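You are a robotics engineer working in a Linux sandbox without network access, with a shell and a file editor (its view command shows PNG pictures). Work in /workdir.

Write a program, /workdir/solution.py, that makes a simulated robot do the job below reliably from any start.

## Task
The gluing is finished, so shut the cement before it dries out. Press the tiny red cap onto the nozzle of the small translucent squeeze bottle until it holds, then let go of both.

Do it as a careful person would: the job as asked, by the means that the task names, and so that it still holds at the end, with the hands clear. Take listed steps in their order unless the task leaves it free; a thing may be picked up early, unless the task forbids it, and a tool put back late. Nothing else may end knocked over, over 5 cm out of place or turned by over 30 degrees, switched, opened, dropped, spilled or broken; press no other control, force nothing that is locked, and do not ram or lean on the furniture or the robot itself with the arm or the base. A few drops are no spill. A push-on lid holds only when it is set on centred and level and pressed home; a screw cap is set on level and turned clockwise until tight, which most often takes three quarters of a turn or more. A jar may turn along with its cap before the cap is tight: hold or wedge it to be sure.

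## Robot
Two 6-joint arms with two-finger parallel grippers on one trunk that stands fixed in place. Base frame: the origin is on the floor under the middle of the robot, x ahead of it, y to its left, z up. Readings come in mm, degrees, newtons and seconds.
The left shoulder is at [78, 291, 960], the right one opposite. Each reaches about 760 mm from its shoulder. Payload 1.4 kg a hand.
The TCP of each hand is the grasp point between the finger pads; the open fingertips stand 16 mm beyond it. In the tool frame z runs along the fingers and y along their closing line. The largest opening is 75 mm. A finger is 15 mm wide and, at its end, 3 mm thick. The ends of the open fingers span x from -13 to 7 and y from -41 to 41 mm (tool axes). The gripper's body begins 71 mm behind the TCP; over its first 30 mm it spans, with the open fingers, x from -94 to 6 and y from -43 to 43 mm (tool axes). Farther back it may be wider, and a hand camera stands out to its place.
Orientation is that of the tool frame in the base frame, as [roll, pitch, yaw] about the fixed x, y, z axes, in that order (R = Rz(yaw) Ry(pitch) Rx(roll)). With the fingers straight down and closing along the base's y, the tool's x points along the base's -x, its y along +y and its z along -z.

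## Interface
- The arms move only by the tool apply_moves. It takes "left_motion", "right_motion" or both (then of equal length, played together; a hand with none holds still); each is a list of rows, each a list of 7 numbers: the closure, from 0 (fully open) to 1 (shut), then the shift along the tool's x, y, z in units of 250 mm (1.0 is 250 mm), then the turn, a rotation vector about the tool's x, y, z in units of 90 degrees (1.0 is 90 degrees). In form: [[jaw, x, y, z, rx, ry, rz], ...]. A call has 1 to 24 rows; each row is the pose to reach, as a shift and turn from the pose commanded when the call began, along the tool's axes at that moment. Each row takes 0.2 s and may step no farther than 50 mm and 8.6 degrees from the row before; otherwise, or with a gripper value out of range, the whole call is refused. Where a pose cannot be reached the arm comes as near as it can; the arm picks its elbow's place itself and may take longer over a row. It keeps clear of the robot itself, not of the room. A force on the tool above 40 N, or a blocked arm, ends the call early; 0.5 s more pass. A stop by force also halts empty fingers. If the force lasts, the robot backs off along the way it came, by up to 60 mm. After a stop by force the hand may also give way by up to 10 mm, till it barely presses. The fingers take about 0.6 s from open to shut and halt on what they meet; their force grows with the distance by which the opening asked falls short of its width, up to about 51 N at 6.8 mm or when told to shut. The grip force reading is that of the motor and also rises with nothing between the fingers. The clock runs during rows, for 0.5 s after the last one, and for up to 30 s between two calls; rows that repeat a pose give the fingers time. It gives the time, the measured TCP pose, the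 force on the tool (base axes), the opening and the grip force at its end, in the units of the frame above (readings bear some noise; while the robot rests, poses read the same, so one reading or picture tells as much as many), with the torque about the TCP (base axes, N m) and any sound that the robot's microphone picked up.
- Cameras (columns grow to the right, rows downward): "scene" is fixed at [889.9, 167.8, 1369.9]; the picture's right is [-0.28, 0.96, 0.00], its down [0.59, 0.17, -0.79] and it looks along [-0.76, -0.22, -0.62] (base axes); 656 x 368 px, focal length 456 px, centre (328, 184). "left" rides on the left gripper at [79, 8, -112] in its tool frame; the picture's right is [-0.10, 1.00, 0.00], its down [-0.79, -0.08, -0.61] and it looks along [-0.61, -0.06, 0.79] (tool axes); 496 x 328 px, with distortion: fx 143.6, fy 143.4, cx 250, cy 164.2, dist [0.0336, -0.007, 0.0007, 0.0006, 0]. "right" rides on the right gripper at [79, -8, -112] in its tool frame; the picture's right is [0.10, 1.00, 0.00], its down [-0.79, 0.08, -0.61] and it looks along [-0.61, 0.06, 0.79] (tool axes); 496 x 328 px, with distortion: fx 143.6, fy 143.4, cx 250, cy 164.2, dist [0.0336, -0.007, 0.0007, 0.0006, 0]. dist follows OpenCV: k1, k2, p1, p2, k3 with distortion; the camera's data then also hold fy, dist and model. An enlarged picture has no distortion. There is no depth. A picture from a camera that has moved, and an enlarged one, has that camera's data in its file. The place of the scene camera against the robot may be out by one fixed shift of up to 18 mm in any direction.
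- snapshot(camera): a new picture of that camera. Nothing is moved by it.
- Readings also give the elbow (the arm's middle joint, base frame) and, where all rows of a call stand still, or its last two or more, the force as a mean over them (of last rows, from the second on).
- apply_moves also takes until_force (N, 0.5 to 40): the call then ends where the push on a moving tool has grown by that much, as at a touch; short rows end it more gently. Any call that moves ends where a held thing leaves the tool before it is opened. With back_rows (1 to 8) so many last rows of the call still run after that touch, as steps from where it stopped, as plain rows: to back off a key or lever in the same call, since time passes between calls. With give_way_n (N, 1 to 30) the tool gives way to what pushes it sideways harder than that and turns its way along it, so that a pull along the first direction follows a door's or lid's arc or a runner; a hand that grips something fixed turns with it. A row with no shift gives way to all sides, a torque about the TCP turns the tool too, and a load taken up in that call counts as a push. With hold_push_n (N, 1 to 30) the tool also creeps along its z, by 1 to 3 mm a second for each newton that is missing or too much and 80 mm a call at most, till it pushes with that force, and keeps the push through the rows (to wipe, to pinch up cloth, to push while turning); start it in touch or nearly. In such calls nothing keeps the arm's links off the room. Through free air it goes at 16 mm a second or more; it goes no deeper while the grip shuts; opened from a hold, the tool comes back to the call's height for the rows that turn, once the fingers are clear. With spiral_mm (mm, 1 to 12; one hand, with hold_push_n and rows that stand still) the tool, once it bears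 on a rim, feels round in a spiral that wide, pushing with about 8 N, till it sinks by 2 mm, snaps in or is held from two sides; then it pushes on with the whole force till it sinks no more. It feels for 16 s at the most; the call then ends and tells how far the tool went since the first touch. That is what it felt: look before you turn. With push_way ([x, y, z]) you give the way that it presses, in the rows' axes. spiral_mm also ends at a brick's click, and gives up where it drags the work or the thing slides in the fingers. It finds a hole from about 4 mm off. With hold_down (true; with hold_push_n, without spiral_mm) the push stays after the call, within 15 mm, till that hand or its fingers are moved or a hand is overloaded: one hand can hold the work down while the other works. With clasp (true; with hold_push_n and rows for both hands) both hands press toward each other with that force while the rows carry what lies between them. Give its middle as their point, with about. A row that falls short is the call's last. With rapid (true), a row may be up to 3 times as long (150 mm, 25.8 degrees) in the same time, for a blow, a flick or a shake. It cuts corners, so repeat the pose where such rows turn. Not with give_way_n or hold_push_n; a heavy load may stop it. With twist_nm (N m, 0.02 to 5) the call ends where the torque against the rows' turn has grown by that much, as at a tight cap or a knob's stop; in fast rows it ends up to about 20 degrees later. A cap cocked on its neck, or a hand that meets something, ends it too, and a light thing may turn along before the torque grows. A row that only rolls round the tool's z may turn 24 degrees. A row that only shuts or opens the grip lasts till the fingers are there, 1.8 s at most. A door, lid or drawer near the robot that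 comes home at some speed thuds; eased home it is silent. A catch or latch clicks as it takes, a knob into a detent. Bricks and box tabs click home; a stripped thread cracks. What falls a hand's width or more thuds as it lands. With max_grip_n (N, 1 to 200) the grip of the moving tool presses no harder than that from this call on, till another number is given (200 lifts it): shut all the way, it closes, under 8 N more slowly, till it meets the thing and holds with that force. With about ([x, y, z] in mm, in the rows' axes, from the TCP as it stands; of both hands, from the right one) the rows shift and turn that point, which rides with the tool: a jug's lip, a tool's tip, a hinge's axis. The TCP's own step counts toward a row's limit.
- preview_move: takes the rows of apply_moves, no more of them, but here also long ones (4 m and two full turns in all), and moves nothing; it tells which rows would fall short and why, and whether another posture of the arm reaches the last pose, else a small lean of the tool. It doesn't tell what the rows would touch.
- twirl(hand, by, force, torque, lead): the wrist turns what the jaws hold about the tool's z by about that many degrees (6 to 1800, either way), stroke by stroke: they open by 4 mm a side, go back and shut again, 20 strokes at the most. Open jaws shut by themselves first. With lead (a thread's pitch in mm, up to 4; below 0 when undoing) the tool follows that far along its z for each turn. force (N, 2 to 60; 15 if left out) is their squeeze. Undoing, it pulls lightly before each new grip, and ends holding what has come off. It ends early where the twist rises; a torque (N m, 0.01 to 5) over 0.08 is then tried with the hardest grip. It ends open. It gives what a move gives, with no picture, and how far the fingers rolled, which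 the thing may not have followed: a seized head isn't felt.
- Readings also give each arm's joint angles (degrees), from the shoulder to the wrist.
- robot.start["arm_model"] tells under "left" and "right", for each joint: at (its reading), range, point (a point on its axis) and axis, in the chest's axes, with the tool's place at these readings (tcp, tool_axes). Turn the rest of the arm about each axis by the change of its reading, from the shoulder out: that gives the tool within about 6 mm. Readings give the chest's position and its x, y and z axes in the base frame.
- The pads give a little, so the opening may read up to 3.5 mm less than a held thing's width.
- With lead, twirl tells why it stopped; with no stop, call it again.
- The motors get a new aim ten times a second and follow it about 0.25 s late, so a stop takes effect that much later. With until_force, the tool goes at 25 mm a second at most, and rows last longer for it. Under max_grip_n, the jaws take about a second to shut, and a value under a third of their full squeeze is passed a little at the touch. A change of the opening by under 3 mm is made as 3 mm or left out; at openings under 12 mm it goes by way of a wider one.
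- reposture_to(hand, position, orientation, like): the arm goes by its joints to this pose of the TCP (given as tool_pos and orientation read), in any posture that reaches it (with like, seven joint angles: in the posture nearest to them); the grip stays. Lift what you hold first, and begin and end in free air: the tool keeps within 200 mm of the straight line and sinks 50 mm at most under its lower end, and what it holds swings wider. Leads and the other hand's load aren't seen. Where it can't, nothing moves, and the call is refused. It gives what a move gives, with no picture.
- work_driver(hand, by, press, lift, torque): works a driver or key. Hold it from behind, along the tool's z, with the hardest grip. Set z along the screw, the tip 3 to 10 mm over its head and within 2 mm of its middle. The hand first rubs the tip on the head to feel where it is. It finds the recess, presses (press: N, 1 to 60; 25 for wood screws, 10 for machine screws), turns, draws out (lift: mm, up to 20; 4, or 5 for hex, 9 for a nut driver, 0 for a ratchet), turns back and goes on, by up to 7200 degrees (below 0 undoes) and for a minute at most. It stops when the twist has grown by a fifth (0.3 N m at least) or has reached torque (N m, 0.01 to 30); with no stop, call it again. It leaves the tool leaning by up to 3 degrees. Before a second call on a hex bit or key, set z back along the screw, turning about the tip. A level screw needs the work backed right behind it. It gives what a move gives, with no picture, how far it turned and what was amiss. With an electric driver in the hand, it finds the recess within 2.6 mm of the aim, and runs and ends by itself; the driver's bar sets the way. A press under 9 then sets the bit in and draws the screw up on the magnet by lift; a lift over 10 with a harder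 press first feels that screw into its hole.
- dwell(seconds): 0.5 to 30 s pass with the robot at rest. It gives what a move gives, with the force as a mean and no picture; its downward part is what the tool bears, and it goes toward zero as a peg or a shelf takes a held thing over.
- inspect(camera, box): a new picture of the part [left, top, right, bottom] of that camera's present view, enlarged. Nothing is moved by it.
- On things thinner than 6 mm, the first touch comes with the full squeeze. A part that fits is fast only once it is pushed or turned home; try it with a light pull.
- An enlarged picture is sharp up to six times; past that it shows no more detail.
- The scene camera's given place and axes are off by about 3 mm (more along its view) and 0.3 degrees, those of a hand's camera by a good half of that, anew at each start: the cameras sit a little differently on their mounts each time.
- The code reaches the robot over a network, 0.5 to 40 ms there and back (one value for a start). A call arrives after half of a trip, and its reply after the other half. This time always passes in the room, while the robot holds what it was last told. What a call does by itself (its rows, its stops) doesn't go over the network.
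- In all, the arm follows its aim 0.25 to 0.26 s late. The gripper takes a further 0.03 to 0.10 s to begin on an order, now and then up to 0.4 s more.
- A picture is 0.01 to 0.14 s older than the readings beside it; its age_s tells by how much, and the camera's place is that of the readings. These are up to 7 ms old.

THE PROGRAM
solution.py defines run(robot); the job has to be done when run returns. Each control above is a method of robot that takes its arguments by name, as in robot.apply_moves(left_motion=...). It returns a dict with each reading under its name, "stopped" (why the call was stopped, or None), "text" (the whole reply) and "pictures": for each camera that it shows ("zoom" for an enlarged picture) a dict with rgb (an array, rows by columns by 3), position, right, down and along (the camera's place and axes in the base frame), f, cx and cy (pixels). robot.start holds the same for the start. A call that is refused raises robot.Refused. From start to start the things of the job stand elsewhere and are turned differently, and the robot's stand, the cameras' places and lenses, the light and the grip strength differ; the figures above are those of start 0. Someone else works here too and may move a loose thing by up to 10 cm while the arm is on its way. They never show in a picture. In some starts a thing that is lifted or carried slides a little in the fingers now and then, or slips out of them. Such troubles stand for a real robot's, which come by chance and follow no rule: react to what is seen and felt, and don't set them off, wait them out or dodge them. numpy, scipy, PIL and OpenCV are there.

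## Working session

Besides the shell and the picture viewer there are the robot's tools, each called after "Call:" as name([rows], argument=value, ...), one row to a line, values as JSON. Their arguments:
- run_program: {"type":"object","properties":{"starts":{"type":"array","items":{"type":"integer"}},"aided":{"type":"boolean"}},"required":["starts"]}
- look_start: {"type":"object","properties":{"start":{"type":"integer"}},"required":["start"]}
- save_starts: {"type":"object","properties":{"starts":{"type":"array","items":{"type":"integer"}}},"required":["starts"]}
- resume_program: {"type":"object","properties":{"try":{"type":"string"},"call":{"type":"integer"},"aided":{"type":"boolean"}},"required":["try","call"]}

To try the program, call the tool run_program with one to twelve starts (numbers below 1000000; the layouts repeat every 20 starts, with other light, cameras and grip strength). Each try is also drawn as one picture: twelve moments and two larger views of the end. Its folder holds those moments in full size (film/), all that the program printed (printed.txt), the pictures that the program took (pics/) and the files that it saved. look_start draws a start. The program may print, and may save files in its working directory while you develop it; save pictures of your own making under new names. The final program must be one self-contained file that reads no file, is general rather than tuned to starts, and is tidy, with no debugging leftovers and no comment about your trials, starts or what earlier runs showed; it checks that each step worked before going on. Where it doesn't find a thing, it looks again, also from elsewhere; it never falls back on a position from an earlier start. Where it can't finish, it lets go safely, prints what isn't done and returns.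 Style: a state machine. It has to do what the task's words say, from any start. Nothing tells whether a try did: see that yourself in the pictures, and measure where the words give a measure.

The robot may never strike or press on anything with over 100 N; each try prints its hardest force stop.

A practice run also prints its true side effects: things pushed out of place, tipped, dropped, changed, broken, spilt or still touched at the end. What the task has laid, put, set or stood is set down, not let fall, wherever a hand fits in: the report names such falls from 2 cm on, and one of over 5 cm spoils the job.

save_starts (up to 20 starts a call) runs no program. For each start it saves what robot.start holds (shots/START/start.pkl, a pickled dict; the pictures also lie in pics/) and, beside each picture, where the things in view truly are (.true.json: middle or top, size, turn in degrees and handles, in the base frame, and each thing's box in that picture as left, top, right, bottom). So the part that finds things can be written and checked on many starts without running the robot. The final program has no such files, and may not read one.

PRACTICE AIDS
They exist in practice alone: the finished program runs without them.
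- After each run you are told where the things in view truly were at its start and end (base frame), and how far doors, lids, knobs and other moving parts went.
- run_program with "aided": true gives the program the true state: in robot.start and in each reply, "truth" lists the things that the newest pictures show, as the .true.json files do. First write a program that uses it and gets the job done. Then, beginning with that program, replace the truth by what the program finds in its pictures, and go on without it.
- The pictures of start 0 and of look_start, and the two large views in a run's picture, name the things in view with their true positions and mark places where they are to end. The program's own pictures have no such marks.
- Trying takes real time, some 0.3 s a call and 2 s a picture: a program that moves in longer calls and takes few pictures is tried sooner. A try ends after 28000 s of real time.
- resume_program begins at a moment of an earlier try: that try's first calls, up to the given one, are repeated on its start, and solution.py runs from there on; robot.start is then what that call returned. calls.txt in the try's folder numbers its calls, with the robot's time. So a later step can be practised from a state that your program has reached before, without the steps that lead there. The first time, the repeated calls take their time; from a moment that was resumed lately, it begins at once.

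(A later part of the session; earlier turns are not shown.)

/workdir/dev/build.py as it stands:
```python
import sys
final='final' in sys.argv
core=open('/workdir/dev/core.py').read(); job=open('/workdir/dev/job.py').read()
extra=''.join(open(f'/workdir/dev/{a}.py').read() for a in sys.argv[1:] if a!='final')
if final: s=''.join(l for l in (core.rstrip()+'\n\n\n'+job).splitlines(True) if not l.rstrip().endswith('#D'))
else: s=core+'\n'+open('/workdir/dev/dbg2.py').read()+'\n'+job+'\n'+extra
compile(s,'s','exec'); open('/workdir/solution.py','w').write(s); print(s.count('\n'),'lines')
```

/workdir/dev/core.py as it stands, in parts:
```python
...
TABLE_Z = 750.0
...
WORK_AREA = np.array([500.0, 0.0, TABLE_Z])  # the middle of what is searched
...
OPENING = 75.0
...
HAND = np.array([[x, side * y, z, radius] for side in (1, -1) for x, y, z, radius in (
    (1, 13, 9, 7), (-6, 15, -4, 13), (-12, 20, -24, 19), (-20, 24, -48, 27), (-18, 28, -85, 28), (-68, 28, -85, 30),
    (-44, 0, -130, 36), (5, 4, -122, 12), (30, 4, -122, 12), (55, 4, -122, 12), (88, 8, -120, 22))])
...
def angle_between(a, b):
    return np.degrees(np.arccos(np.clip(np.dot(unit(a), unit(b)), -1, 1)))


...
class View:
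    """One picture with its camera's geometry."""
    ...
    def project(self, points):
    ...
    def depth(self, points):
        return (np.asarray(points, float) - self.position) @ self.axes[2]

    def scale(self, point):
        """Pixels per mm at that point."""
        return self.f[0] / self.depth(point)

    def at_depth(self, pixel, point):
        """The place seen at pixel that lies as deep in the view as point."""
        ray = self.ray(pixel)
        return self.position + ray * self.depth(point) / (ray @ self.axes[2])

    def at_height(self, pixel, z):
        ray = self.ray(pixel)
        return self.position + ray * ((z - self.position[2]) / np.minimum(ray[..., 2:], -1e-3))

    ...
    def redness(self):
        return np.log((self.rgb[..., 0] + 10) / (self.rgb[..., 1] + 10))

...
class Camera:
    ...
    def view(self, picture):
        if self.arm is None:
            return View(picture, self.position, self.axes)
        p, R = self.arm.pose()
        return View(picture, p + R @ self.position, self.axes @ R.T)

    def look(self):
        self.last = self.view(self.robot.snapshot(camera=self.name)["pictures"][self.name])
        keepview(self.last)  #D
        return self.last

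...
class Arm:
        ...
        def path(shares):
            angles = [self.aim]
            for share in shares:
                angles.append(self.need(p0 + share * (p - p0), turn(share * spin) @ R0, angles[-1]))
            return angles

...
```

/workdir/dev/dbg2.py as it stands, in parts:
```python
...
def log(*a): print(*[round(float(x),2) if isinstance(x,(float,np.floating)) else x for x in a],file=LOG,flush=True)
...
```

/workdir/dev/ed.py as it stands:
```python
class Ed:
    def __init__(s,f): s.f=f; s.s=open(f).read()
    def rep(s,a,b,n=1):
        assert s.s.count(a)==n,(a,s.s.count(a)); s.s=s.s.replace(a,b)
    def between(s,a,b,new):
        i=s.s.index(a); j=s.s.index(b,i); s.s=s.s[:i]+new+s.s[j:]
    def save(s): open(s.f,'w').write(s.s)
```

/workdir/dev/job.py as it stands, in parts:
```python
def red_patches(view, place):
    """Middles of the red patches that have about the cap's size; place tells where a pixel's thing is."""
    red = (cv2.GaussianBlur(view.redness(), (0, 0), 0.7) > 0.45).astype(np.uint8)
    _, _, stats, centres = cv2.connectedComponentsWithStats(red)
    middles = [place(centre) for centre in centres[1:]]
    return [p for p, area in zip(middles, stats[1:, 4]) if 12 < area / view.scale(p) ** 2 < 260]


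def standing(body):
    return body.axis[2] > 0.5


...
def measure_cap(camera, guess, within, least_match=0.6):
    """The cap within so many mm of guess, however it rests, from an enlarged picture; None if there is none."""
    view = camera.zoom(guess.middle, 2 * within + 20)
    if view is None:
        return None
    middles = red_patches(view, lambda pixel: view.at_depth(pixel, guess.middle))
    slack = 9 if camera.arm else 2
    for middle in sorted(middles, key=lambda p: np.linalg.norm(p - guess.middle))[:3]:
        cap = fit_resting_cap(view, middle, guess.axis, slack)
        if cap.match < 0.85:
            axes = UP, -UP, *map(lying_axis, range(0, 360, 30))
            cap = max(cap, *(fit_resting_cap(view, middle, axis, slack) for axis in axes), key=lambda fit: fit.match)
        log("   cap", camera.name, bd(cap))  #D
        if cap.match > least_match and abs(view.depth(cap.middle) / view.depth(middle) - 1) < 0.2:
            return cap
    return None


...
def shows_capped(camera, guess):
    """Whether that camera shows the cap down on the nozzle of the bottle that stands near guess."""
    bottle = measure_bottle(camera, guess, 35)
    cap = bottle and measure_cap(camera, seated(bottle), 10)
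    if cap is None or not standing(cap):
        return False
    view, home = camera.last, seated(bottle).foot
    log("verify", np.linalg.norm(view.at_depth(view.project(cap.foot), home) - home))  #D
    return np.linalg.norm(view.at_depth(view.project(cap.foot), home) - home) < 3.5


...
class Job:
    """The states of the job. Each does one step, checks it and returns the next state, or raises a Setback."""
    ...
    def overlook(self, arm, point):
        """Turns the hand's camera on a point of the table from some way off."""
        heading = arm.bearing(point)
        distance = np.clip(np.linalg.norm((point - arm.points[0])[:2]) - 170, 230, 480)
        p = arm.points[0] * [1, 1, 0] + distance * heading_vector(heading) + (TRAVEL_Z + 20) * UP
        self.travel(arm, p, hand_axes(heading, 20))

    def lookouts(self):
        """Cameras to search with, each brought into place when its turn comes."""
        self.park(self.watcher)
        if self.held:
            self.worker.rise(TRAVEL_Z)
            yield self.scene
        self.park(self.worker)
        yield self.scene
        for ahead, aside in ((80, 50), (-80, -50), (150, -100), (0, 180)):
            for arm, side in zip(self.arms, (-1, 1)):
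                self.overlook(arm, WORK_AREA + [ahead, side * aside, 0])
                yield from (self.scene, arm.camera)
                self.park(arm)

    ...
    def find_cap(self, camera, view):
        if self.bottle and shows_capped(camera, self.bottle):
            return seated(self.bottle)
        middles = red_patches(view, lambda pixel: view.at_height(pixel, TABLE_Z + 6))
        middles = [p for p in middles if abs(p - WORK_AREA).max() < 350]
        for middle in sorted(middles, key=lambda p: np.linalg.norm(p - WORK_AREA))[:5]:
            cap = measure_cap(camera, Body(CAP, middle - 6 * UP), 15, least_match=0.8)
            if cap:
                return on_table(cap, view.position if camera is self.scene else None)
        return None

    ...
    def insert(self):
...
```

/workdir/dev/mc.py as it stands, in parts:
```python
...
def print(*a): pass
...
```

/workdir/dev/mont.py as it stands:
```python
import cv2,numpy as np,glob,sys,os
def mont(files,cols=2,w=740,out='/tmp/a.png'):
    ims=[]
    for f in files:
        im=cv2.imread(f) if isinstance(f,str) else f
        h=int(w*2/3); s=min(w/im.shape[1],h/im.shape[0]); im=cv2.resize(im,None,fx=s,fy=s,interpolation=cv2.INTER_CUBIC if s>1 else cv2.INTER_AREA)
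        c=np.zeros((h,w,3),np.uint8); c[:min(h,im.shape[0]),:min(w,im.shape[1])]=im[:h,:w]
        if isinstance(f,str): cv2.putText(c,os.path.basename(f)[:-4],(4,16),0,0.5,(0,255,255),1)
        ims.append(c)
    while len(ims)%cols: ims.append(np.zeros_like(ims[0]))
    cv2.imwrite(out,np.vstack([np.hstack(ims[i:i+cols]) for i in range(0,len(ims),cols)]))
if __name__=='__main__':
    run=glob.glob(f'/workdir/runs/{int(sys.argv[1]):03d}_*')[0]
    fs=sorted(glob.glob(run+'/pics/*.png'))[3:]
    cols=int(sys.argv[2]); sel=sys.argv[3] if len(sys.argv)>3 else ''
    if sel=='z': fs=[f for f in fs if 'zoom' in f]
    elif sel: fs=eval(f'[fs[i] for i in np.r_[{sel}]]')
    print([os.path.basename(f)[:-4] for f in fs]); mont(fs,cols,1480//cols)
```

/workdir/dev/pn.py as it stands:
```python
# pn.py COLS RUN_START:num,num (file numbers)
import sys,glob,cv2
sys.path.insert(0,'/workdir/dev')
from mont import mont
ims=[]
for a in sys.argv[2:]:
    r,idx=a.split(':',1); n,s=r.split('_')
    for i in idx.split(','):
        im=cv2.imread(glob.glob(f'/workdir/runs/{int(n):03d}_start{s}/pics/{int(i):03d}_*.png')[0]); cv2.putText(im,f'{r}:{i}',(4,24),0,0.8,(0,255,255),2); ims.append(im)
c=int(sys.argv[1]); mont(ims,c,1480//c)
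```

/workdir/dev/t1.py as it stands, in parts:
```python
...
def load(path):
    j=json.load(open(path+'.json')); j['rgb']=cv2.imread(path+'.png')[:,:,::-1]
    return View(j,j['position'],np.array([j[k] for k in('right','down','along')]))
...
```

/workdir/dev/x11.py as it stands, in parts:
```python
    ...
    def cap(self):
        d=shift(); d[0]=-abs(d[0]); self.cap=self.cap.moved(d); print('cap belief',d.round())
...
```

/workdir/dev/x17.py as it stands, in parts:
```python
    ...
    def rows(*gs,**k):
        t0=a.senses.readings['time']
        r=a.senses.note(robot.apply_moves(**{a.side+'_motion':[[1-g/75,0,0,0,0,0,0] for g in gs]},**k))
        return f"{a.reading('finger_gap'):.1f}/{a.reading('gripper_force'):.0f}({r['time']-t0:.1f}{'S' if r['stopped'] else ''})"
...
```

```bash
cd /workdir; ls runs/069_start608/pics | grep -E "(left|right).png" | tr '\n' ' '; cat dev/dbg2.py | head -30
```

```text
000_left.png 000_right.png 145_right.png 153_left.png 162_right.png 170_left.png 179_right.png 187_left.png 196_right.png 210_left.png import pickle, time
np.set_printoptions(precision=2, suppress=True, linewidth=200, legacy='1.25')
LOG=open('log.txt','w')
def log(*a): print(*[round(float(x),2) if isinstance(x,(float,np.floating)) else x for x in a],file=LOG,flush=True)
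def tr(r):
    return ' '.join(f"{t['name'][:3]}{t['centre']}t{t['tilt']}" for t in r.get('truth',[]) if 'cement' in t['name'] and 'dish' not in t['name'])
def st(a): return f"  > {a.side} t={a.senses.readings['time']} p={a.reading('tool_pos')} F={a.reading('contact_force')} gap={a.reading('finger_gap')} gf={a.reading('gripper_force')} {tr(a.senses.readings)}"
def snd(r):
    return [l for l in r['text'].split('\n') if not l.startswith(('left','right','chest','time','truth'))] or ''
def bd(b): return 'None' if b is None else f"{b.foot} tilt{np.degrees(np.arcsin(b.axis[:2]))} m={b.match:.2f}"
VIEWS=[]
def keepview(v):
    d=dict(v.__dict__); d.pop('rgb'); VIEWS.append(d); pickle.dump(VIEWS,open('views.pkl','wb')); log('    pic',len(VIEWS)-1); return v
```

```bash
cd /workdir; python3 dev/pn.py 3 69_608:145,153,162,170,179,187
```

```text
(no output)
```

View /tmp/a.png

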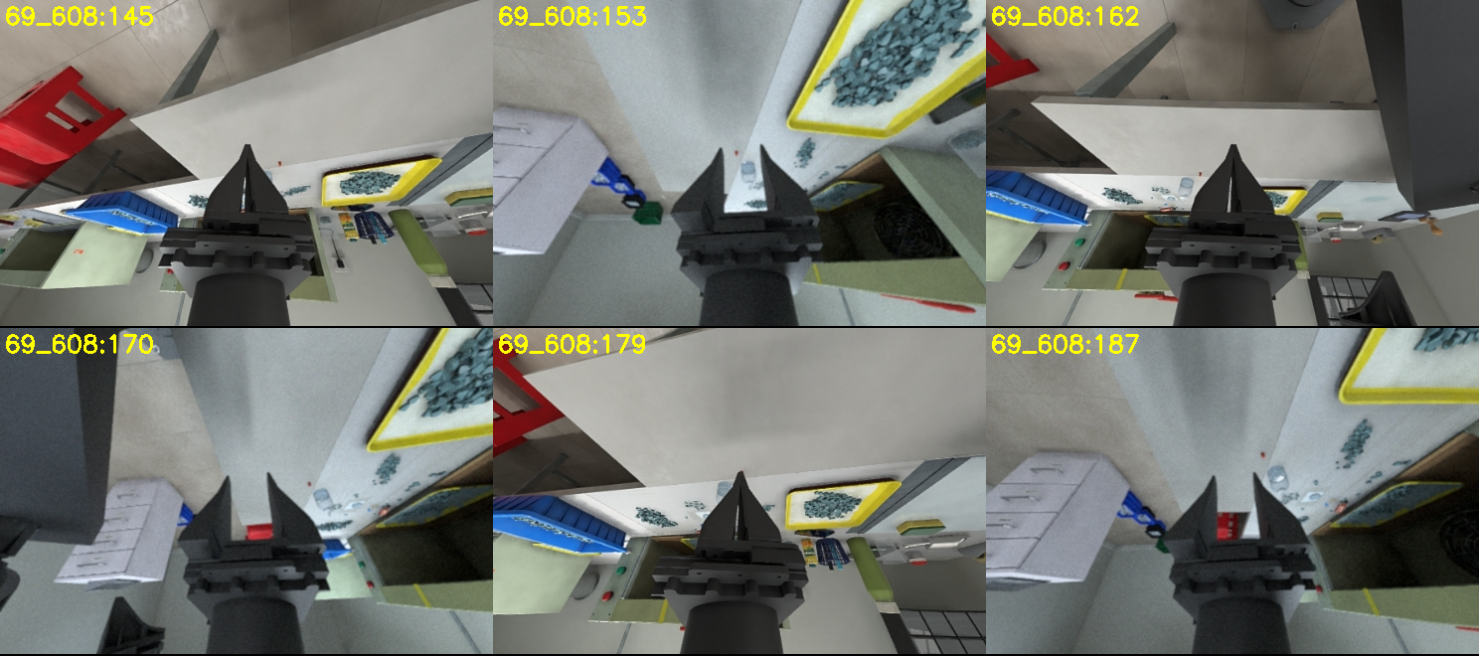

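```bash
cd /workdir
cat > dev/s1.py <<'EOF'
import glob,json,sys,cv2,numpy as np
from PIL import Image
for f in sorted(glob.glob('runs/069_start608/pics/[12]*_left.png')+glob.glob('runs/069_start608/pics/[12]*_right.png')):
    rgb=np.array(Image.open(f).convert('RGB')).astype(np.float32)
    red=np.log((rgb[...,0]+10)/(rgb[...,1]+10)); b=cv2.GaussianBlur(red,(0,0),0.7)
    top=cv2.morphologyEx(b,cv2.MORPH_TOPHAT,np.ones((15,15)))
    n,lab,st,c=cv2.connectedComponentsWithStats((top>0.15).astype(np.uint8))
    print(f[-14:],n,[(c[i].round().astype(int).tolist(),int(st[i,4]),round(float(b[lab==i].max()),2),round(float(top[lab==i].max()),2)) for i in range(1,n) if 180<c[i][0]<330 and 100<c[i][1]<190])
EOF
python3 dev/s1.py
```

```text
/145_right.png 47 [([281, 164], 17, 0.5, 0.5)]
s/153_left.png 128 [([244, 154], 18, 0.27, 0.34)]
/162_right.png 25 [([215, 175], 12, 0.36, 0.36), ([298, 189], 122, 0.35, 0.36)]
s/170_left.png 58 [([311, 157], 13, 0.23, 0.3)]
/179_right.png 40 [([250, 144], 4, 0.19, 0.19)]
s/187_left.png 147 [([278, 128], 26, 0.45, 0.52), ([278, 190], 6, 0.1, 0.17)]
/196_right.png 27 [([308, 181], 13, 0.34, 0.34)]
s/210_left.png 40 []
```

```bash
cd /workdir; cat > dev/x21.py <<'EOF'
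def run(robot):
    job=Job(robot); rec=[]
    for camera in job.lookouts():
        if camera.arm:
            v=camera.look(); d=dict(v.__dict__); d['rgb']=v.rgb.astype(np.uint8)
            rec.append((camera.name,d,robot.snapshot(camera='scene').get('truth')+job.senses.readings.get('truth',[])))
    pickle.dump(rec,open('looks.pkl','wb'))
EOF
python3 dev/build.py x21
```

```text
1352 lines
```

Call:
run_program(starts=[620,621,623,625,627,628,629,633,635,638,648,652], aided=true)

```text
start 620: the program ran to its end; ended at 69 s after 34 calls; force stops 0; side effects: none; picture: runs/070_start620/film.png
truly, at the start (base frame, mm): squeeze bottle of plastic cement middle [337.0, 43.0, 791.0], turned 175.0 degrees; square yellow-rimmed tray middle [469.0, 346.0, 760.0], turned -42.0 degrees
truly, at the end (base frame, mm): squeeze bottle of plastic cement middle [337.0, 43.0, 791.0], turned 175.0 degrees; square yellow-rimmed tray middle [469.0, 346.0, 760.0], turned -42.0 degrees

start 621: the program ran to its end; ended at 71 s after 34 calls; force stops 0; side effects: none; picture: runs/070_start621/film.png
truly, at the start (base frame, mm): squeeze bottle of plastic cement middle [409.0, -22.0, 791.0], turned 127.0 degrees; red cap of the cement bottle middle [573.0, -49.0, 756.0], turned -45.0 degrees; square yellow-rimmed tray middle [469.0, 346.0, 760.0], turned -42.0 degrees
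truly, at the end (base frame, mm): squeeze bottle of plastic cement middle [409.0, -22.0, 791.0], turned 127.0 degrees; square yellow-rimmed tray middle [469.0, 346.0, 760.0], turned -42.0 degrees

start 623: the program ran to its end; ended at 70 s after 34 calls; force stops 0; side effects: none; picture: runs/070_start623/film.png
truly, at the start (base frame, mm): squeeze bottle of plastic cement middle [556.0, 19.0, 791.0], turned 150.0 degrees; square yellow-rimmed tray middle [504.0, 381.0, 760.0], turned -42.0 degrees; red cap of the cement bottle middle [608.0, -14.0, 756.0], turned -45.0 degrees
truly, at the end (base frame, mm): squeeze bottle of plastic cement middle [556.0, 19.0, 791.0], turned 150.0 degrees; square yellow-rimmed tray middle [504.0, 381.0, 760.0], turned -42.0 degrees

start 625: the program ran to its end; ended at 70 s after 34 calls; force stops 0; side effects: none; picture: runs/070_start625/film.png
truly, at the start (base frame, mm): squeeze bottle of plastic cement middle [368.0, 53.0, 791.0], turned -22.0 degrees; square yellow-rimmed tray middle [469.0, 275.0, 760.0], turned -42.0 degrees; red cap of the cement bottle middle [573.0, -120.0, 756.0], turned -45.0 degrees
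truly, at the end (base frame, mm): squeeze bottle of plastic cement middle [368.0, 53.0, 791.0], turned -22.0 degrees; square yellow-rimmed tray middle [469.0, 275.0, 760.0], turned -42.0 degrees; sponge middle [339.0, 622.0, 769.0]; red cap of the cement bottle middle [573.0, -120.0, 756.0], turned -45.0 degrees; mobile phone middle [612.0, 429.0, 754.0], turned 23.0 degrees

start 627: the program ran to its end; ended at 70 s after 34 calls; force stops 0; side effects: none; picture: runs/070_start627/film.png
truly, at the start (base frame, mm): squeeze bottle of plastic cement middle [419.0, 18.0, 791.0], turned 110.0 degrees; square yellow-rimmed tray middle [469.0, 417.0, 760.0], turned -42.0 degrees
truly, at the end (base frame, mm): squeeze bottle of plastic cement middle [419.0, 18.0, 791.0], turned 110.0 degrees; square yellow-rimmed tray middle [469.0, 417.0, 760.0], turned -42.0 degrees

start 628: the program ran to its end; ended at 70 s after 34 calls; force stops 0; side effects: none; picture: runs/070_start628/film.png
truly, at the start (base frame, mm): squeeze bottle of plastic cement middle [639.0, 30.0, 791.0], turned 175.0 degrees; square yellow-rimmed tray middle [539.0, 346.0, 760.0], turned -42.0 degrees; red cap of the cement bottle middle [643.0, -49.0, 756.0], turned -45.0 degrees
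truly, at the end (base frame, mm): squeeze bottle of plastic cement middle [639.0, 30.0, 791.0], turned 175.0 degrees; square yellow-rimmed tray middle [539.0, 346.0, 760.0], turned -42.0 degrees

start 629: the program ran to its end; ended at 71 s after 34 calls; force stops 0; side effects: none; picture: runs/070_start629/film.png
truly, at the start (base frame, mm): squeeze bottle of plastic cement middle [613.0, 101.0, 791.0], turned 117.0 degrees; square yellow-rimmed tray middle [504.0, 310.0, 760.0], turned -42.0 degrees; red cap of the cement bottle middle [608.0, -85.0, 756.0], turned -45.0 degrees
truly, at the end (base frame, mm): squeeze bottle of plastic cement middle [613.0, 101.0, 791.0], turned 117.0 degrees; square yellow-rimmed tray middle [504.0, 310.0, 760.0], turned -42.0 degrees

start 633: the program ran to its end; ended at 69 s after 34 calls; force stops 0; side effects: none; picture: runs/070_start633/film.png
truly, at the start (base frame, mm): squeeze bottle of plastic cement middle [513.0, -103.0, 791.0], turned -153.0 degrees; square yellow-rimmed tray middle [469.0, 275.0, 760.0], turned -42.0 degrees; red cap of the cement bottle middle [573.0, -120.0, 756.0], turned -45.0 degrees
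truly, at the end (base frame, mm): squeeze bottle of plastic cement middle [513.0, -103.0, 791.0], turned -153.0 degrees; square yellow-rimmed tray middle [469.0, 275.0, 760.0], turned -42.0 degrees; red cap of the cement bottle middle [573.0, -120.0, 756.0], turned -45.0 degrees; mobile phone middle [612.0, 429.0, 754.0], turned 23.0 degrees

start 635: the program ran to its end; ended at 69 s after 34 calls; force stops 0; side effects: none; picture: runs/070_start635/film.png
truly, at the start (base frame, mm): squeeze bottle of plastic cement middle [530.0, -102.0, 791.0], turned 80.0 degrees; square yellow-rimmed tray middle [504.0, 310.0, 760.0], turned -42.0 degrees
truly, at the end (base frame, mm): squeeze bottle of plastic cement middle [530.0, -102.0, 791.0], turned 80.0 degrees; square yellow-rimmed tray middle [504.0, 310.0, 760.0], turned -42.0 degrees; sponge middle [375.0, 658.0, 769.0]

start 638: the program ran to its end; ended at 69 s after 34 calls; force stops 0; side effects: none; picture: runs/070_start638/film.png
truly, at the start (base frame, mm): squeeze bottle of plastic cement middle [320.0, 127.0, 791.0], turned -2.0 degrees; square yellow-rimmed tray middle [433.0, 381.0, 760.0], turned -42.0 degrees; red cap of the cement bottle middle [537.0, -14.0, 756.0], turned -45.0 degrees
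truly, at the end (base frame, mm): squeeze bottle of plastic cement middle [320.0, 127.0, 791.0], turned -2.0 degrees; square yellow-rimmed tray middle [433.0, 381.0, 760.0], turned -42.0 degrees
truly, parts that move: thumb key of the lighter slides from 0 (shut) to 5 (open) mm: -0 at the start, -0 to -0 on the way, -0 at the end

start 648: the program ran to its end; ended at 70 s after 34 calls; force stops 0; side effects: none; picture: runs/070_start648/film.png
truly, at the start (base frame, mm): squeeze bottle of plastic cement middle [639.0, 30.0, 791.0], turned 175.0 degrees; sponge middle [410.0, 693.0, 769.0]; square yellow-rimmed tray middle [540.0, 346.0, 760.0], turned -42.0 degrees; lid middle [619.0, 725.0, 996.0], turned -45.0 degrees
truly, at the end (base frame, mm): squeeze bottle of plastic cement middle [639.0, 30.0, 791.0], turned 175.0 degrees; square yellow-rimmed tray middle [540.0, 346.0, 760.0], turned -42.0 degrees

start 652: the program ran to its end; ended at 69 s after 34 calls; force stops 0; side effects: none; picture: runs/070_start652/film.png
truly, at the start (base frame, mm): squeeze bottle of plastic cement middle [466.0, 8.0, 791.0], turned 62.0 degrees; sponge middle [339.0, 622.0, 769.0]; lid middle [548.0, 654.0, 996.0], turned -45.0 degrees; square yellow-rimmed tray middle [469.0, 275.0, 760.0], turned -42.0 degrees; drinking bottle middle [548.0, 654.0, 879.0], turned -45.0 degrees; red cap of the cement bottle middle [573.0, -120.0, 756.0], turned -45.0 degrees; empty clear cup middle [473.0, 729.0, 800.0], turned -45.0 degrees; cap of the light blue marker pen middle [626.0, 584.0, 857.0], turned -45.0 degrees; mobile phone middle [612.0, 429.0, 754.0], turned 23.0 degrees; light blue marker pen middle [626.0,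 584.0, 810.0], turned -45.0 degrees; cap of the black marker pen middle [663.0, 582.0, 857.0], turned -45.0 degrees; lid middle [693.0, 487.0, 866.0], turned -35.0 degrees; navy pen basket middle [643.0, 580.0, 800.0], turned -45.0 degrees
truly, at the end (base frame, mm): squeeze bottle of plastic cement middle [466.0, 8.0, 791.0], turned 62.0 degrees; square yellow-rimmed tray middle [469.0, 275.0, 760.0], turned -42.0 degrees; sponge middle [339.0, 622.0, 769.0]; red cap of the cement bottle middle [573.0, -120.0, 756.0], turned -45.0 degrees; mobile phone middle [612.0, 429.0, 754.0], turned 23.0 degrees
```

```bash
cd /workdir; cat > dev/s2.py <<'EOF'
import sys,glob,pickle; sys.path.insert(0,'/workdir/dev')
exec(open('/workdir/dev/core.py').read()); exec(open('/workdir/dev/job.py').read())
def log(*a): pass
CAPS={0:(573,-49),1:(573,-49),2:(573,-49),3:(608,-14),4:(537,-14),5:(573,-120),6:(537,-85),7:(573,21),8:(643,-49),9:(608,-85),10:(608,-85),11:(537,-85),12:(573,-120),13:(573,-120),14:(537,-85),15:(608,-85),16:(537,-85),17:(573,21),18:(537,-14),19:(573,-120)}
def old(view):
    m=red_patches(view,lambda px:view.at_height(px,TABLE_Z+6)); m=[p for p in m if abs(p-WORK_AREA).max()<350]
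    return sorted(m,key=lambda p:np.linalg.norm(p-WORK_AREA))
def new(view,off=25,th=.14):
    red=cv2.GaussianBlur(np.log((view.rgb[...,0]+off)/(view.rgb[...,1:].max(-1)+off)),(0,0),0.8)
    c=cv2.morphologyEx(red,cv2.MORPH_TOPHAT,np.ones((21,21)))
    n,lab,st,cen=cv2.connectedComponentsWithStats((c>th).astype(np.uint8))
    out=[]
    for i in range(1,n):
        p=view.at_height(cen[i],TABLE_Z+6)
        if abs(p-WORK_AREA).max()<350 and 12<st[i,4]/view.scale(p)**2<400: out.append((c[lab==i].max(),p))
    return [p for s,p in sorted(out,key=lambda o:-o[0])]
if __name__=='__main__':
  for d in sorted(glob.glob('runs/070_*')):
    s=int(d.split('start')[1]); c=np.array([*CAPS[s%20],756.]); rows=[[],[]]
    for name,dd,tr in pickle.load(open(d+'/looks.pkl','rb')):
        v=View.__new__(View); v.__dict__=dict(dd); v.rgb=v.rgb.astype(np.float32)
        for row,f in zip(rows,(old,new)):
            m=f(v); k=[i for i,p in enumerate(m) if angle_between(p-v.position,c-v.position)<8]
            row.append(f"{k[0] if k else '-'}/{len(m)}")
    print(s,'old',*rows[0],'   new',*rows[1])
EOF
python3 dev/s2.py
```

```text
620 old -/0 0/1 -/0 -/2 0/1 0/3 -/0 -/0    new 0/1 0/10 0/2 -/5 0/1 0/8 0/1 -/5
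621 old -/0 -/0 -/0 -/0 0/2 0/2 -/0 -/0    new 0/1 0/7 0/3 -/2 0/3 0/5 0/1 0/6
623 old -/0 -/0 -/0 -/0 0/2 -/0 -/0 -/0    new 0/1 -/7 0/2 -/4 1/3 -/7 0/1 -/1
625 old 0/1 -/0 0/2 -/0 0/1 -/0 -/2 -/0    new 0/1 -/11 0/1 5/7 0/4 0/2 0/1 -/3
627 old -/4 -/0 -/0 -/0 0/1 0/1 -/7 -/0    new 0/1 0/1 -/2 0/2 2/4 0/5 -/0 0/2
628 old 0/6 -/0 -/0 -/0 -/0 -/0 -/6 -/0    new 0/1 0/6 -/0 -/3 -/4 0/5 0/1 -/1
629 old -/0 -/0 0/1 -/0 0/1 -/0 -/2 -/0    new 0/1 0/11 0/1 0/12 0/1 0/4 0/1 -/3
633 old 0/4 -/0 0/2 -/0 0/1 -/1 -/6 -/0    new 0/1 0/10 0/2 -/4 1/5 0/3 0/1 0/5
635 old -/0 -/0 -/0 -/0 0/1 0/1 -/4 -/0    new -/2 0/10 -/1 0/5 0/1 0/2 -/0 -/2
638 old -/0 -/1 -/0 -/0 0/1 0/1 -/0 -/0    new 0/1 0/5 -/0 -/7 2/13 0/10 -/0 -/2
648 old 0/5 0/1 -/2 -/0 -/3 0/1 -/1 -/0    new 0/1 0/10 -/0 -/3 4/7 0/3 0/1 -/2
652 old -/0 -/0 -/0 -/0 0/2 0/1 -/0 -/0    new 0/2 -/14 0/2 1/9 1/2 0/2 0/1 -/2
```

```bash
cd /workdir; cp dev/job.py dev/job_v14.py; cp dev/core.py dev/core_v14.py; python3 - <<'EOF'
import sys; sys.path.insert(0,'dev')
from ed import Ed
e=Ed('dev/job.py')
e.between('def red_patches','def standing','''def red_specks(view):
    """Places on the table where a thing of about the cap's size is redder than its ground, the likeliest first."""
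    red = cv2.GaussianBlur(np.log((view.rgb[..., 0] + 25) / (view.rgb[..., 1:].max(-1) + 25)), (0, 0), 0.8)
    excess = cv2.morphologyEx(red, cv2.MORPH_TOPHAT, np.ones((21, 21)))
    count, labels, stats, centres = cv2.connectedComponentsWithStats((excess > 0.14).astype(np.uint8))
    specks = []
    for label in range(1, count):
        p = view.at_height(centres[label], TABLE_Z + 6)
        if abs(p - WORK_AREA).max() < 350 and 12 < stats[label, 4] / view.scale(p) ** 2 < 450:
            specks.append((np.linalg.norm(p - WORK_AREA) / 2000 - min(excess[labels == label].max(), 0.4), p))
    return [p for _, p in sorted(specks, key=lambda speck: speck[0])]


def red_patches(view, near):
    """Middles of the red patches of about the cap's size in an enlarged view, the nearest to that point first."""
    red = (cv2.GaussianBlur(view.redness(), (0, 0), 0.7) > 0.45).astype(np.uint8)
    _, _, stats, centres = cv2.connectedComponentsWithStats(red)
    sized = [centre for centre, area in zip(centres[1:], stats[1:, 4]) if 12 < area / view.scale(near) ** 2 < 260]
    return sorted((view.at_depth(centre, near) for centre in sized), key=lambda p: np.linalg.norm(p - near))


''')
e.rep('''    middles = red_patches(view, lambda pixel: view.at_depth(pixel, guess.middle))
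    slack = 9 if camera.arm else 2
    for middle in sorted(middles, key=lambda p: np.linalg.norm(p - guess.middle))[:3]:
''','''    slack = 9 if camera.arm else 2
    for middle in red_patches(view, guess.middle)[:3]:
''')
e.rep('''        middles = red_patches(view, lambda pixel: view.at_height(pixel, TABLE_Z + 6))
        middles = [p for p in middles if abs(p - WORK_AREA).max() < 350]
        for middle in sorted(middles, key=lambda p: np.linalg.norm(p - WORK_AREA))[:5]:
''','''        for middle in red_specks(view)[:5]:
''')
e.rep('''            for arm, side in zip(self.arms, (-1, 1)):
                self.overlook(''','''            for arm, side in zip(self.arms, (-1, 1)):
                arm.gap = arm.gap if self.held and arm is self.worker else OPENING
                self.overlook(''')
e.save()
EOF
cat > dev/s3.py <<'EOF'
import sys,glob,pickle,json,re; sys.path.insert(0,'/workdir/dev')
exec(open('/workdir/dev/core.py').read()); exec(open('/workdir/dev/job.py').read())
from PIL import Image
def log(*a): pass
CAPS={0:(573,-49),1:(573,-49),2:(573,-49),3:(608,-14),4:(537,-14),5:(573,-120),6:(537,-85),7:(573,21),8:(643,-49),9:(608,-85),10:(608,-85),11:(537,-85),12:(573,-120),13:(573,-120),14:(537,-85),15:(608,-85),16:(537,-85),17:(573,21),18:(537,-14),19:(573,-120)}
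for d in sorted(glob.glob('runs/070_*')):
    s=int(d.split('start')[1]); c=np.array([*CAPS[s%20],756.]); row=[]
    for name,dd,tr in pickle.load(open(d+'/looks.pkl','rb')):
        v=View.__new__(View); v.__dict__=dict(dd); v.rgb=v.rgb.astype(np.float32)
        m=red_specks(v); k=[i for i,p in enumerate(m) if angle_between(p-v.position,c-v.position)<8]
        row.append(f"{k[0] if k else '-'}/{len(m)}")
    print(s,*row)
seen=set(); R=[]; A=[]
for d in sorted(glob.glob('runs/0[3-6]*_start*')):
    s=int(d.split('start')[1])
    fs=sorted(glob.glob(d+'/pics/00[1-9]_scene.png'))
    if s in seen or not fs: continue
    seen.add(s); j=json.load(open(fs[0][:-4]+'.json')); j['rgb']=np.array(Image.open(fs[0]).convert('RGB'))
    v=View(j,j['position'],np.array([j[k] for k in ('right','down','along')],float)); c=np.array([*CAPS[s%20],756.])
    m=red_specks(v); k=[i for i,p in enumerate(m) if np.linalg.norm(p-c)<35]
    R.append(k[0] if k else -1); A.append(len(m))
    if R[-1]!=0: print(d,R[-1],len(m),v.project(c).round(),[p.round() for p in m[:3]])
print(len(R),np.bincount(np.array(R)+1),np.bincount(A))
EOF
python3 dev/s3.py
```

```text
620 0/1 0/10 0/2 -/5 0/1 0/8 0/1 -/5
621 0/1 0/7 0/3 -/2 0/3 0/5 0/1 0/6
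623 0/1 -/7 0/2 -/4 0/3 -/7 0/1 -/1
625 0/1 -/13 0/1 4/7 0/4 0/2 0/1 -/3
627 0/1 0/1 -/2 0/3 0/5 0/5 -/0 0/2
628 0/1 0/6 -/0 -/3 -/4 0/5 0/1 -/1
629 0/1 0/12 0/1 0/12 0/1 0/4 0/1 -/3
633 0/1 0/10 0/2 -/5 0/5 0/3 0/1 0/5
635 -/2 0/10 -/1 0/5 0/1 0/2 -/0 -/2
638 0/1 0/5 -/0 -/7 0/13 0/10 -/0 -/2
648 0/1 0/10 -/0 -/3 4/7 0/3 0/1 -/2
652 0/2 -/14 0/2 0/9 0/2 0/2 0/1 -/3
runs/030_start19 -1 7 [360. 368.] [array([629.,  90., 756.]), array([450., 190., 756.]), array([474., 246., 756.])]
runs/054_start484 -1 5 [403. 366.] [array([420., 297., 756.]), array([425., 349., 756.]), array([399., 343., 756.])]
runs/069_start615 -1 7 [294. 367.] [array([511., 278., 756.]), array([482., 226., 756.]), array([518., 336., 756.])]
255 [  3 252] [ 0 14 19 10 15 27 30 17 15 18 16 17  4 11  6 10  5  2  2  5  0  5  1  1
  0  1  0  0  3  0  1]
```

```bash
cd /workdir; for t in 0.08 0.12; do cp dev/job.py /tmp/job.bak; sed -i "s/cv2.connectedComponentsWithStats((excess > 0.14).astype(np.uint8))/cv2.connectedComponentsWithStats(((excess > 0.14) \& (red > $t)).astype(np.uint8))/" dev/job.py; echo $t; python3 dev/s3.py | cut -c1-150; cp /tmp/job.bak dev/job.py; done
```

```text
0.08
620 0/2 0/1 0/2 -/1 0/1 0/2 0/1 -/0
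621 0/1 0/2 0/3 -/0 0/4 0/1 0/1 0/1
623 0/1 -/1 0/2 -/0 0/3 -/1 0/1 -/0
625 0/1 -/1 0/1 0/2 0/1 0/1 0/1 -/0
627 0/1 0/1 -/2 0/3 0/5 0/1 -/0 0/1
628 0/1 0/1 -/0 -/0 -/4 0/2 0/1 -/0
629 0/1 0/2 0/1 0/6 0/1 0/1 0/1 -/0
633 0/2 0/2 0/2 -/1 0/4 0/2 0/1 0/1
635 -/1 0/2 -/2 0/3 0/1 0/1 -/0 -/0
638 0/1 0/1 -/0 -/5 0/13 0/2 -/0 -/0
648 0/1 0/2 -/0 -/0 4/7 0/2 0/1 -/1
652 0/2 -/1 0/2 0/3 0/2 0/1 0/1 -/1
runs/030_start19 -1 2 [360. 368.] [array([382., 323., 756.]), array([361., 339., 756.])]
runs/054_start484 -1 0 [403. 366.] []
runs/069_start615 -1 0 [294. 367.] []
255 [  3 252] [  2 186  37   8   6   5   6   3   0   0   2]
0.12
620 0/1 0/1 0/3 -/1 0/9 0/2 0/1 -/0
621 0/1 0/2 0/3 -/0 0/4 0/1 0/1 0/1
623 0/1 -/1 0/2 -/0 0/3 -/1 0/1 -/0
625 0/1 -/1 0/1 0/2 0/1 0/1 0/1 -/0
627 0/1 0/1 -/2 0/3 0/5 0/1 -/0 0/1
628 0/1 0/1 -/0 -/2 -/4 0/1 0/1 -/0
629 0/1 0/2 0/1 0/7 0/1 0/1 0/1 -/0
633 0/1 0/2 0/2 -/1 0/4 0/2 0/1 0/1
635 -/1 0/2 -/1 0/3 0/1 0/1 -/0 -/0
638 0/3 0/3 -/0 -/1 0/5 0/2 -/1 -/0
648 0/1 0/2 -/0 -/0 4/7 0/2 0/1 -/1
652 0/2 -/1 0/2 0/3 0/3 0/1 0/1 -/1
runs/030_start19 -1 0 [360. 368.] []
runs/054_start484 -1 0 [403. 366.] []
runs/069_start615 -1 0 [294. 367.] []
255 [  3 252] [  3 189  32  10   6   4   9   0   0   0   1   1]
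```

```bash
cd /workdir; python3 - <<'EOF'
import sys; sys.path.insert(0,'dev')
from ed import Ed
e=Ed('dev/job.py')
e.rep("cv2.connectedComponentsWithStats((excess > 0.14).astype(np.uint8))","cv2.connectedComponentsWithStats(((excess > 0.14) & (red > 0.1)).astype(np.uint8))")
e.save()
EOF
cat > dev/x22.py <<'EOF'
_fc,_fb=Job.find_cap,Job.find_bottle
def find_cap(self,camera,view): return None if camera is self.scene else _fc(self,camera,view)
def find_bottle(self,camera,view):
    blind=int(self.scene.first['rgb'].sum())%2
    return None if camera is self.scene and blind else _fb(self,camera,view)
Job.find_cap,Job.find_bottle=find_cap,find_bottle
EOF
python3 dev/build.py x22
```

```text
1362 lines
```

Call:
run_program(starts=[660,663,665,667,668,669,673,674,675,678,679,688], aided=true)

```text
start 660: the program ran to its end; ended at 91 s after 62 calls; force stops 0; side effects: none; picture: runs/071_start660/film.png
truly, at the start (base frame, mm): squeeze bottle of plastic cement middle [337.0, 43.0, 791.0], turned 175.0 degrees; square yellow-rimmed tray middle [469.0, 346.0, 760.0], turned -42.0 degrees; red cap of the cement bottle middle [573.0, -49.0, 756.0], turned -45.0 degrees
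truly, at the end (base frame, mm): squeeze bottle of plastic cement middle [338.0, 43.0, 791.0], turned 175.0 degrees; red cap of the cement bottle middle [338.0, 43.0, 834.0], turned -21.0 degrees; square yellow-rimmed tray middle [469.0, 346.0, 760.0], turned -42.0 degrees
The cap is pressed onto the bottle.

start 663: the program ran to its end; ended at 111 s after 73 calls; force stops 0; side effects: none; picture: runs/071_start663/film.png
truly, at the start (base frame, mm): squeeze bottle of plastic cement middle [556.0, 18.0, 791.0], turned 150.0 degrees; red cap of the cement bottle middle [608.0, -14.0, 756.0], turned -45.0 degrees; square yellow-rimmed tray middle [504.0, 381.0, 760.0], turned -42.0 degrees
truly, at the end (base frame, mm): squeeze bottle of plastic cement middle [557.0, 19.0, 791.0], turned 150.0 degrees; square yellow-rimmed tray middle [504.0, 381.0, 760.0], turned -42.0 degrees; red cap of the cement bottle middle [557.0, 19.0, 834.0], turned -91.0 degrees
The cap is pressed onto the bottle.

start 665: the program ran to its end; ended at 91 s after 62 calls; force stops 0; side effects: none; picture: runs/071_start665/film.png
truly, at the start (base frame, mm): squeeze bottle of plastic cement middle [368.0, 53.0, 791.0], turned -22.0 degrees; square yellow-rimmed tray middle [469.0, 275.0, 760.0], turned -42.0 degrees; red cap of the cement bottle middle [573.0, -120.0, 756.0], turned -45.0 degrees
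truly, at the end (base frame, mm): squeeze bottle of plastic cement middle [369.0, 53.0, 791.0], turned -22.0 degrees; red cap of the cement bottle middle [369.0, 53.0, 834.0], turned -16.0 degrees; square yellow-rimmed tray middle [469.0, 275.0, 760.0], turned -42.0 degrees; sponge middle [339.0, 622.0, 769.0]; mobile phone middle [612.0, 429.0, 754.0], turned 23.0 degrees
The cap is pressed onto the bottle.

start 667: the program ran to its end; ended at 87 s after 59 calls; force stops 0; side effects: none; picture: runs/071_start667/film.png
truly, at the start (base frame, mm): squeeze bottle of plastic cement middle [419.0, 18.0, 791.0], turned 110.0 degrees; red cap of the cement bottle middle [573.0, 21.0, 756.0], turned -45.0 degrees; square yellow-rimmed tray middle [469.0, 416.0, 760.0], turned -42.0 degrees
truly, at the end (base frame, mm): squeeze bottle of plastic cement middle [420.0, 18.0, 791.0], turned 110.0 degrees; square yellow-rimmed tray middle [469.0, 416.0, 760.0], turned -42.0 degrees; red cap of the cement bottle middle [420.0, 18.0, 834.0], turned -37.0 degrees
The cap is pressed onto the bottle.

start 668: the program ran to its end; ended at 124 s after 79 calls; force stops 0; side effects: none; picture: runs/071_start668/film.png
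truly, at the start (base frame, mm): squeeze bottle of plastic cement middle [639.0, 30.0, 791.0], turned 175.0 degrees; square yellow-rimmed tray middle [539.0, 346.0, 760.0], turned -42.0 degrees; red cap of the cement bottle middle [643.0, -49.0, 756.0], turned -45.0 degrees
truly, at the end (base frame, mm): squeeze bottle of plastic cement middle [639.0, 30.0, 791.0], turned 175.0 degrees; square yellow-rimmed tray middle [539.0, 346.0, 760.0], turned -42.0 degrees
Setback in approach: the cap rests otherwise than it seemed.
The cap is pressed onto the bottle.

start 669: the program ran to its end; ended at 113 s after 68 calls; force stops 0; side effects: none; picture: runs/071_start669/film.png
truly, at the start (base frame, mm): squeeze bottle of plastic cement middle [613.0, 101.0, 791.0], turned 117.0 degrees; square yellow-rimmed tray middle [504.0, 311.0, 760.0], turned -42.0 degrees
truly, at the end (base frame, mm): squeeze bottle of plastic cement middle [614.0, 101.0, 791.0], turned 117.0 degrees; square yellow-rimmed tray middle [504.0, 311.0, 760.0], turned -42.0 degrees; red cap of the cement bottle middle [614.0, 101.0, 834.0], turned -36.0 degrees; sponge middle [375.0, 658.0, 769.0]
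The cap is pressed onto the bottle.

start 673: the program ran to its end; ended at 112 s after 69 calls; force stops 0; side effects: none; picture: runs/071_start673/film.png
truly, at the start (base frame, mm): squeeze bottle of plastic cement middle [513.0, -103.0, 791.0], turned -153.0 degrees; red cap of the cement bottle middle [573.0, -120.0, 756.0], turned -45.0 degrees; square yellow-rimmed tray middle [469.0, 275.0, 760.0], turned -42.0 degrees
truly, at the end (base frame, mm): squeeze bottle of plastic cement middle [515.0, -103.0, 791.0], turned -153.0 degrees; square yellow-rimmed tray middle [469.0, 275.0, 760.0], turned -42.0 degrees; red cap of the cement bottle middle [515.0, -103.0, 834.0], turned -107.0 degrees; sponge middle [339.0, 622.0, 769.0]; mobile phone middle [612.0, 429.0, 754.0], turned 23.0 degrees
truly, parts that move: thumb key of the lighter slides from 0 (shut) to 5 (open) mm: -0 at the start, -0 to -0 on the way, -0 at the end
The cap is pressed onto the bottle.

start 674: the program ran to its end; ended at 94 s after 64 calls; force stops 0; side effects: none; picture: runs/071_start674/film.png
truly, at the start (base frame, mm): squeeze bottle of plastic cement middle [512.0, -7.0, 791.0], turned -169.0 degrees; square yellow-rimmed tray middle [433.0, 311.0, 760.0], turned -42.0 degrees; red cap of the cement bottle middle [537.0, -85.0, 756.0], turned -45.0 degrees; cone peg middle [659.0, -42.0, 752.0], turned -165.0 degrees
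truly, at the end (base frame, mm): squeeze bottle of plastic cement middle [512.0, -7.0, 791.0], turned -169.0 degrees; square yellow-rimmed tray middle [433.0, 311.0, 760.0], turned -42.0 degrees; red cap of the cement bottle middle [512.0, -7.0, 834.0], turned -38.0 degrees; sponge middle [304.0, 658.0, 769.0]; mobile phone middle [577.0, 464.0, 754.0], turned 23.0 degrees
truly, parts that move: thumb key of the lighter slides from 0 (shut) to 5 (open) mm: -0 at the start, -0 to -0 on the way, -0 at the end
The cap is pressed onto the bottle.

start 675: the program ran to its end; ended at 106 s after 71 calls; force stops 0; side effects: none; picture: runs/071_start675/film.png
truly, at the start (base frame, mm): squeeze bottle of plastic cement middle [530.0, -102.0, 791.0], turned 80.0 degrees; red cap of the cement bottle middle [608.0, -85.0, 756.0], turned -45.0 degrees; square yellow-rimmed tray middle [504.0, 310.0, 760.0], turned -42.0 degrees
truly, at the end (base frame, mm): squeeze bottle of plastic cement middle [531.0, -102.0, 791.0], turned 80.0 degrees; square yellow-rimmed tray middle [504.0, 310.0, 760.0], turned -42.0 degrees; red cap of the cement bottle middle [531.0, -102.0, 834.0], turned -56.0 degrees
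The cap is pressed onto the bottle.

start 678: the program ran to its end; ended at 84 s after 59 calls; force stops 0; side effects: none; picture: runs/071_start678/film.png
truly, at the start (base frame, mm): squeeze bottle of plastic cement middle [320.0, 127.0, 791.0], turned -2.0 degrees; square yellow-rimmed tray middle [433.0, 381.0, 760.0], turned -42.0 degrees; red cap of the cement bottle middle [537.0, -14.0, 756.0], turned -45.0 degrees
truly, at the end (base frame, mm): squeeze bottle of plastic cement middle [320.0, 128.0, 791.0], turned -2.0 degrees; red cap of the cement bottle middle [320.0, 128.0, 834.0], turned -18.0 degrees; square yellow-rimmed tray middle [433.0, 381.0, 760.0], turned -42.0 degrees
The cap is pressed onto the bottle.

start 679: the program ran to its end; ended at 86 s after 57 calls; force stops 0; side effects: none; picture: runs/071_start679/film.png
truly, at the start (base frame, mm): squeeze bottle of plastic cement middle [435.0, -75.0, 791.0], turned -91.0 degrees; red cap of the cement bottle middle [573.0, -120.0, 756.0], turned -45.0 degrees; square yellow-rimmed tray middle [469.0, 275.0, 760.0], turned -42.0 degrees
truly, at the end (base frame, mm): squeeze bottle of plastic cement middle [435.0, -75.0, 791.0], turned -91.0 degrees; square yellow-rimmed tray middle [469.0, 275.0, 760.0], turned -42.0 degrees; red cap of the cement bottle middle [435.0, -75.0, 834.0], turned -34.0 degrees; mobile phone middle [612.0, 429.0, 754.0], turned 23.0 degrees
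The cap is pressed onto the bottle.

start 688: the program ran to its end; ended at 104 s after 68 calls; force stops 0; side effects: none; picture: runs/071_start688/film.png
truly, at the start (base frame, mm): squeeze bottle of plastic cement middle [639.0, 30.0, 791.0], turned 175.0 degrees; square yellow-rimmed tray middle [540.0, 346.0, 760.0], turned -42.0 degrees; red cap of the cement bottle middle [643.0, -49.0, 756.0], turned -45.0 degrees
truly, at the end (base frame, mm): squeeze bottle of plastic cement middle [640.0, 30.0, 791.0], turned 175.0 degrees; square yellow-rimmed tray middle [540.0, 346.0, 760.0], turned -42.0 degrees
truly, parts that move: thumb key of the lighter slides from 0 (shut) to 5 (open) mm: -0 at the start, -0 to -0 on the way, -0 at the end
The cap is pressed onto the bottle.
```

```bash
cd /workdir; for s in 668 688; do grep -E "^\s+>" runs/071_start$s/log.txt | grep red | tail -1 | cut -c1-170; done; python3 - <<'EOF'
import glob,re,numpy as np,collections
np.set_printoptions(precision=1,suppress=True)
D=collections.defaultdict(list); num=lambda s:np.array(s.split(),float)
for d in sorted(glob.glob('runs/0[4-7]*_start*')):
    try: L=open(d+'/log.txt').read().splitlines()
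    except: continue
    b=c=None
    for l in L:
        m=re.match(r'\s+(bottle|cap) (\w+) [\d.]*\s?\[(.*?)\] tilt\[(.*?)\]',l)
        if m and m[1]=='bottle': t=np.sin(np.radians(num(m[4]))); b=num(m[3])+77.8*np.r_[t,np.sqrt(1-t@t)]
        if m and m[1]=='cap': c=num(m[3]); cam=m[2]
        if l.startswith('verify'): D[cam=='scene',float(l.split()[1])<3.5].append((np.linalg.norm(c-b),d[5:]))
for k,v in D.items(): print('scene,capped',k,len(v),np.percentile([x[0] for x in v],[0,50,90,99,100]),sorted(v)[-3:] if k[1] else '')
EOF
```

```text
  > left t=120.9 p=[490.6 199.3 949.1] F=[ 5.3 -0.9  1.3] gap=39.8 gf=0.1 squ[639.0, 30.0, 791.0]t0 red[639.0, 30.0, 834.0]t0  
  > right t=100.7 p=[ 502.  -180.8  949.5] F=[5.3 1.7 0.6] gap=40.6 gf=0.1 squ[640.0, 30.0, 791.0]t0 red[640.0, 30.0, 834.0]t0  
scene,capped (False, True) 224 [0.2 2.1 3.8 5.1 6.3] [(np.float64(5.068920469521944), '067_start132'), (np.float64(5.341355684863195), '052_start348'), (np.float64(6.33530197591811), '049_start392')]
scene,capped (True, False) 20 [ 77.7  87.8  99.2 112.5 114.2] 
```

```bash
cd /workdir; python3 - <<'EOF'
import sys; sys.path.insert(0,'dev')
from ed import Ed
e=Ed('dev/job.py')
e.rep('''    return np.linalg.norm(view.at_depth(view.project(cap.foot), home) - home) < 3.5
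''','''    aside = np.linalg.norm(view.at_depth(view.project(cap.foot), home) - home)
    return aside < 3.5 and abs(view.depth(cap.foot) / view.depth(home) - 1) < 0.09
''')
e.save()
EOF
python3 dev/build.py x10
```

```text
1370 lines
```

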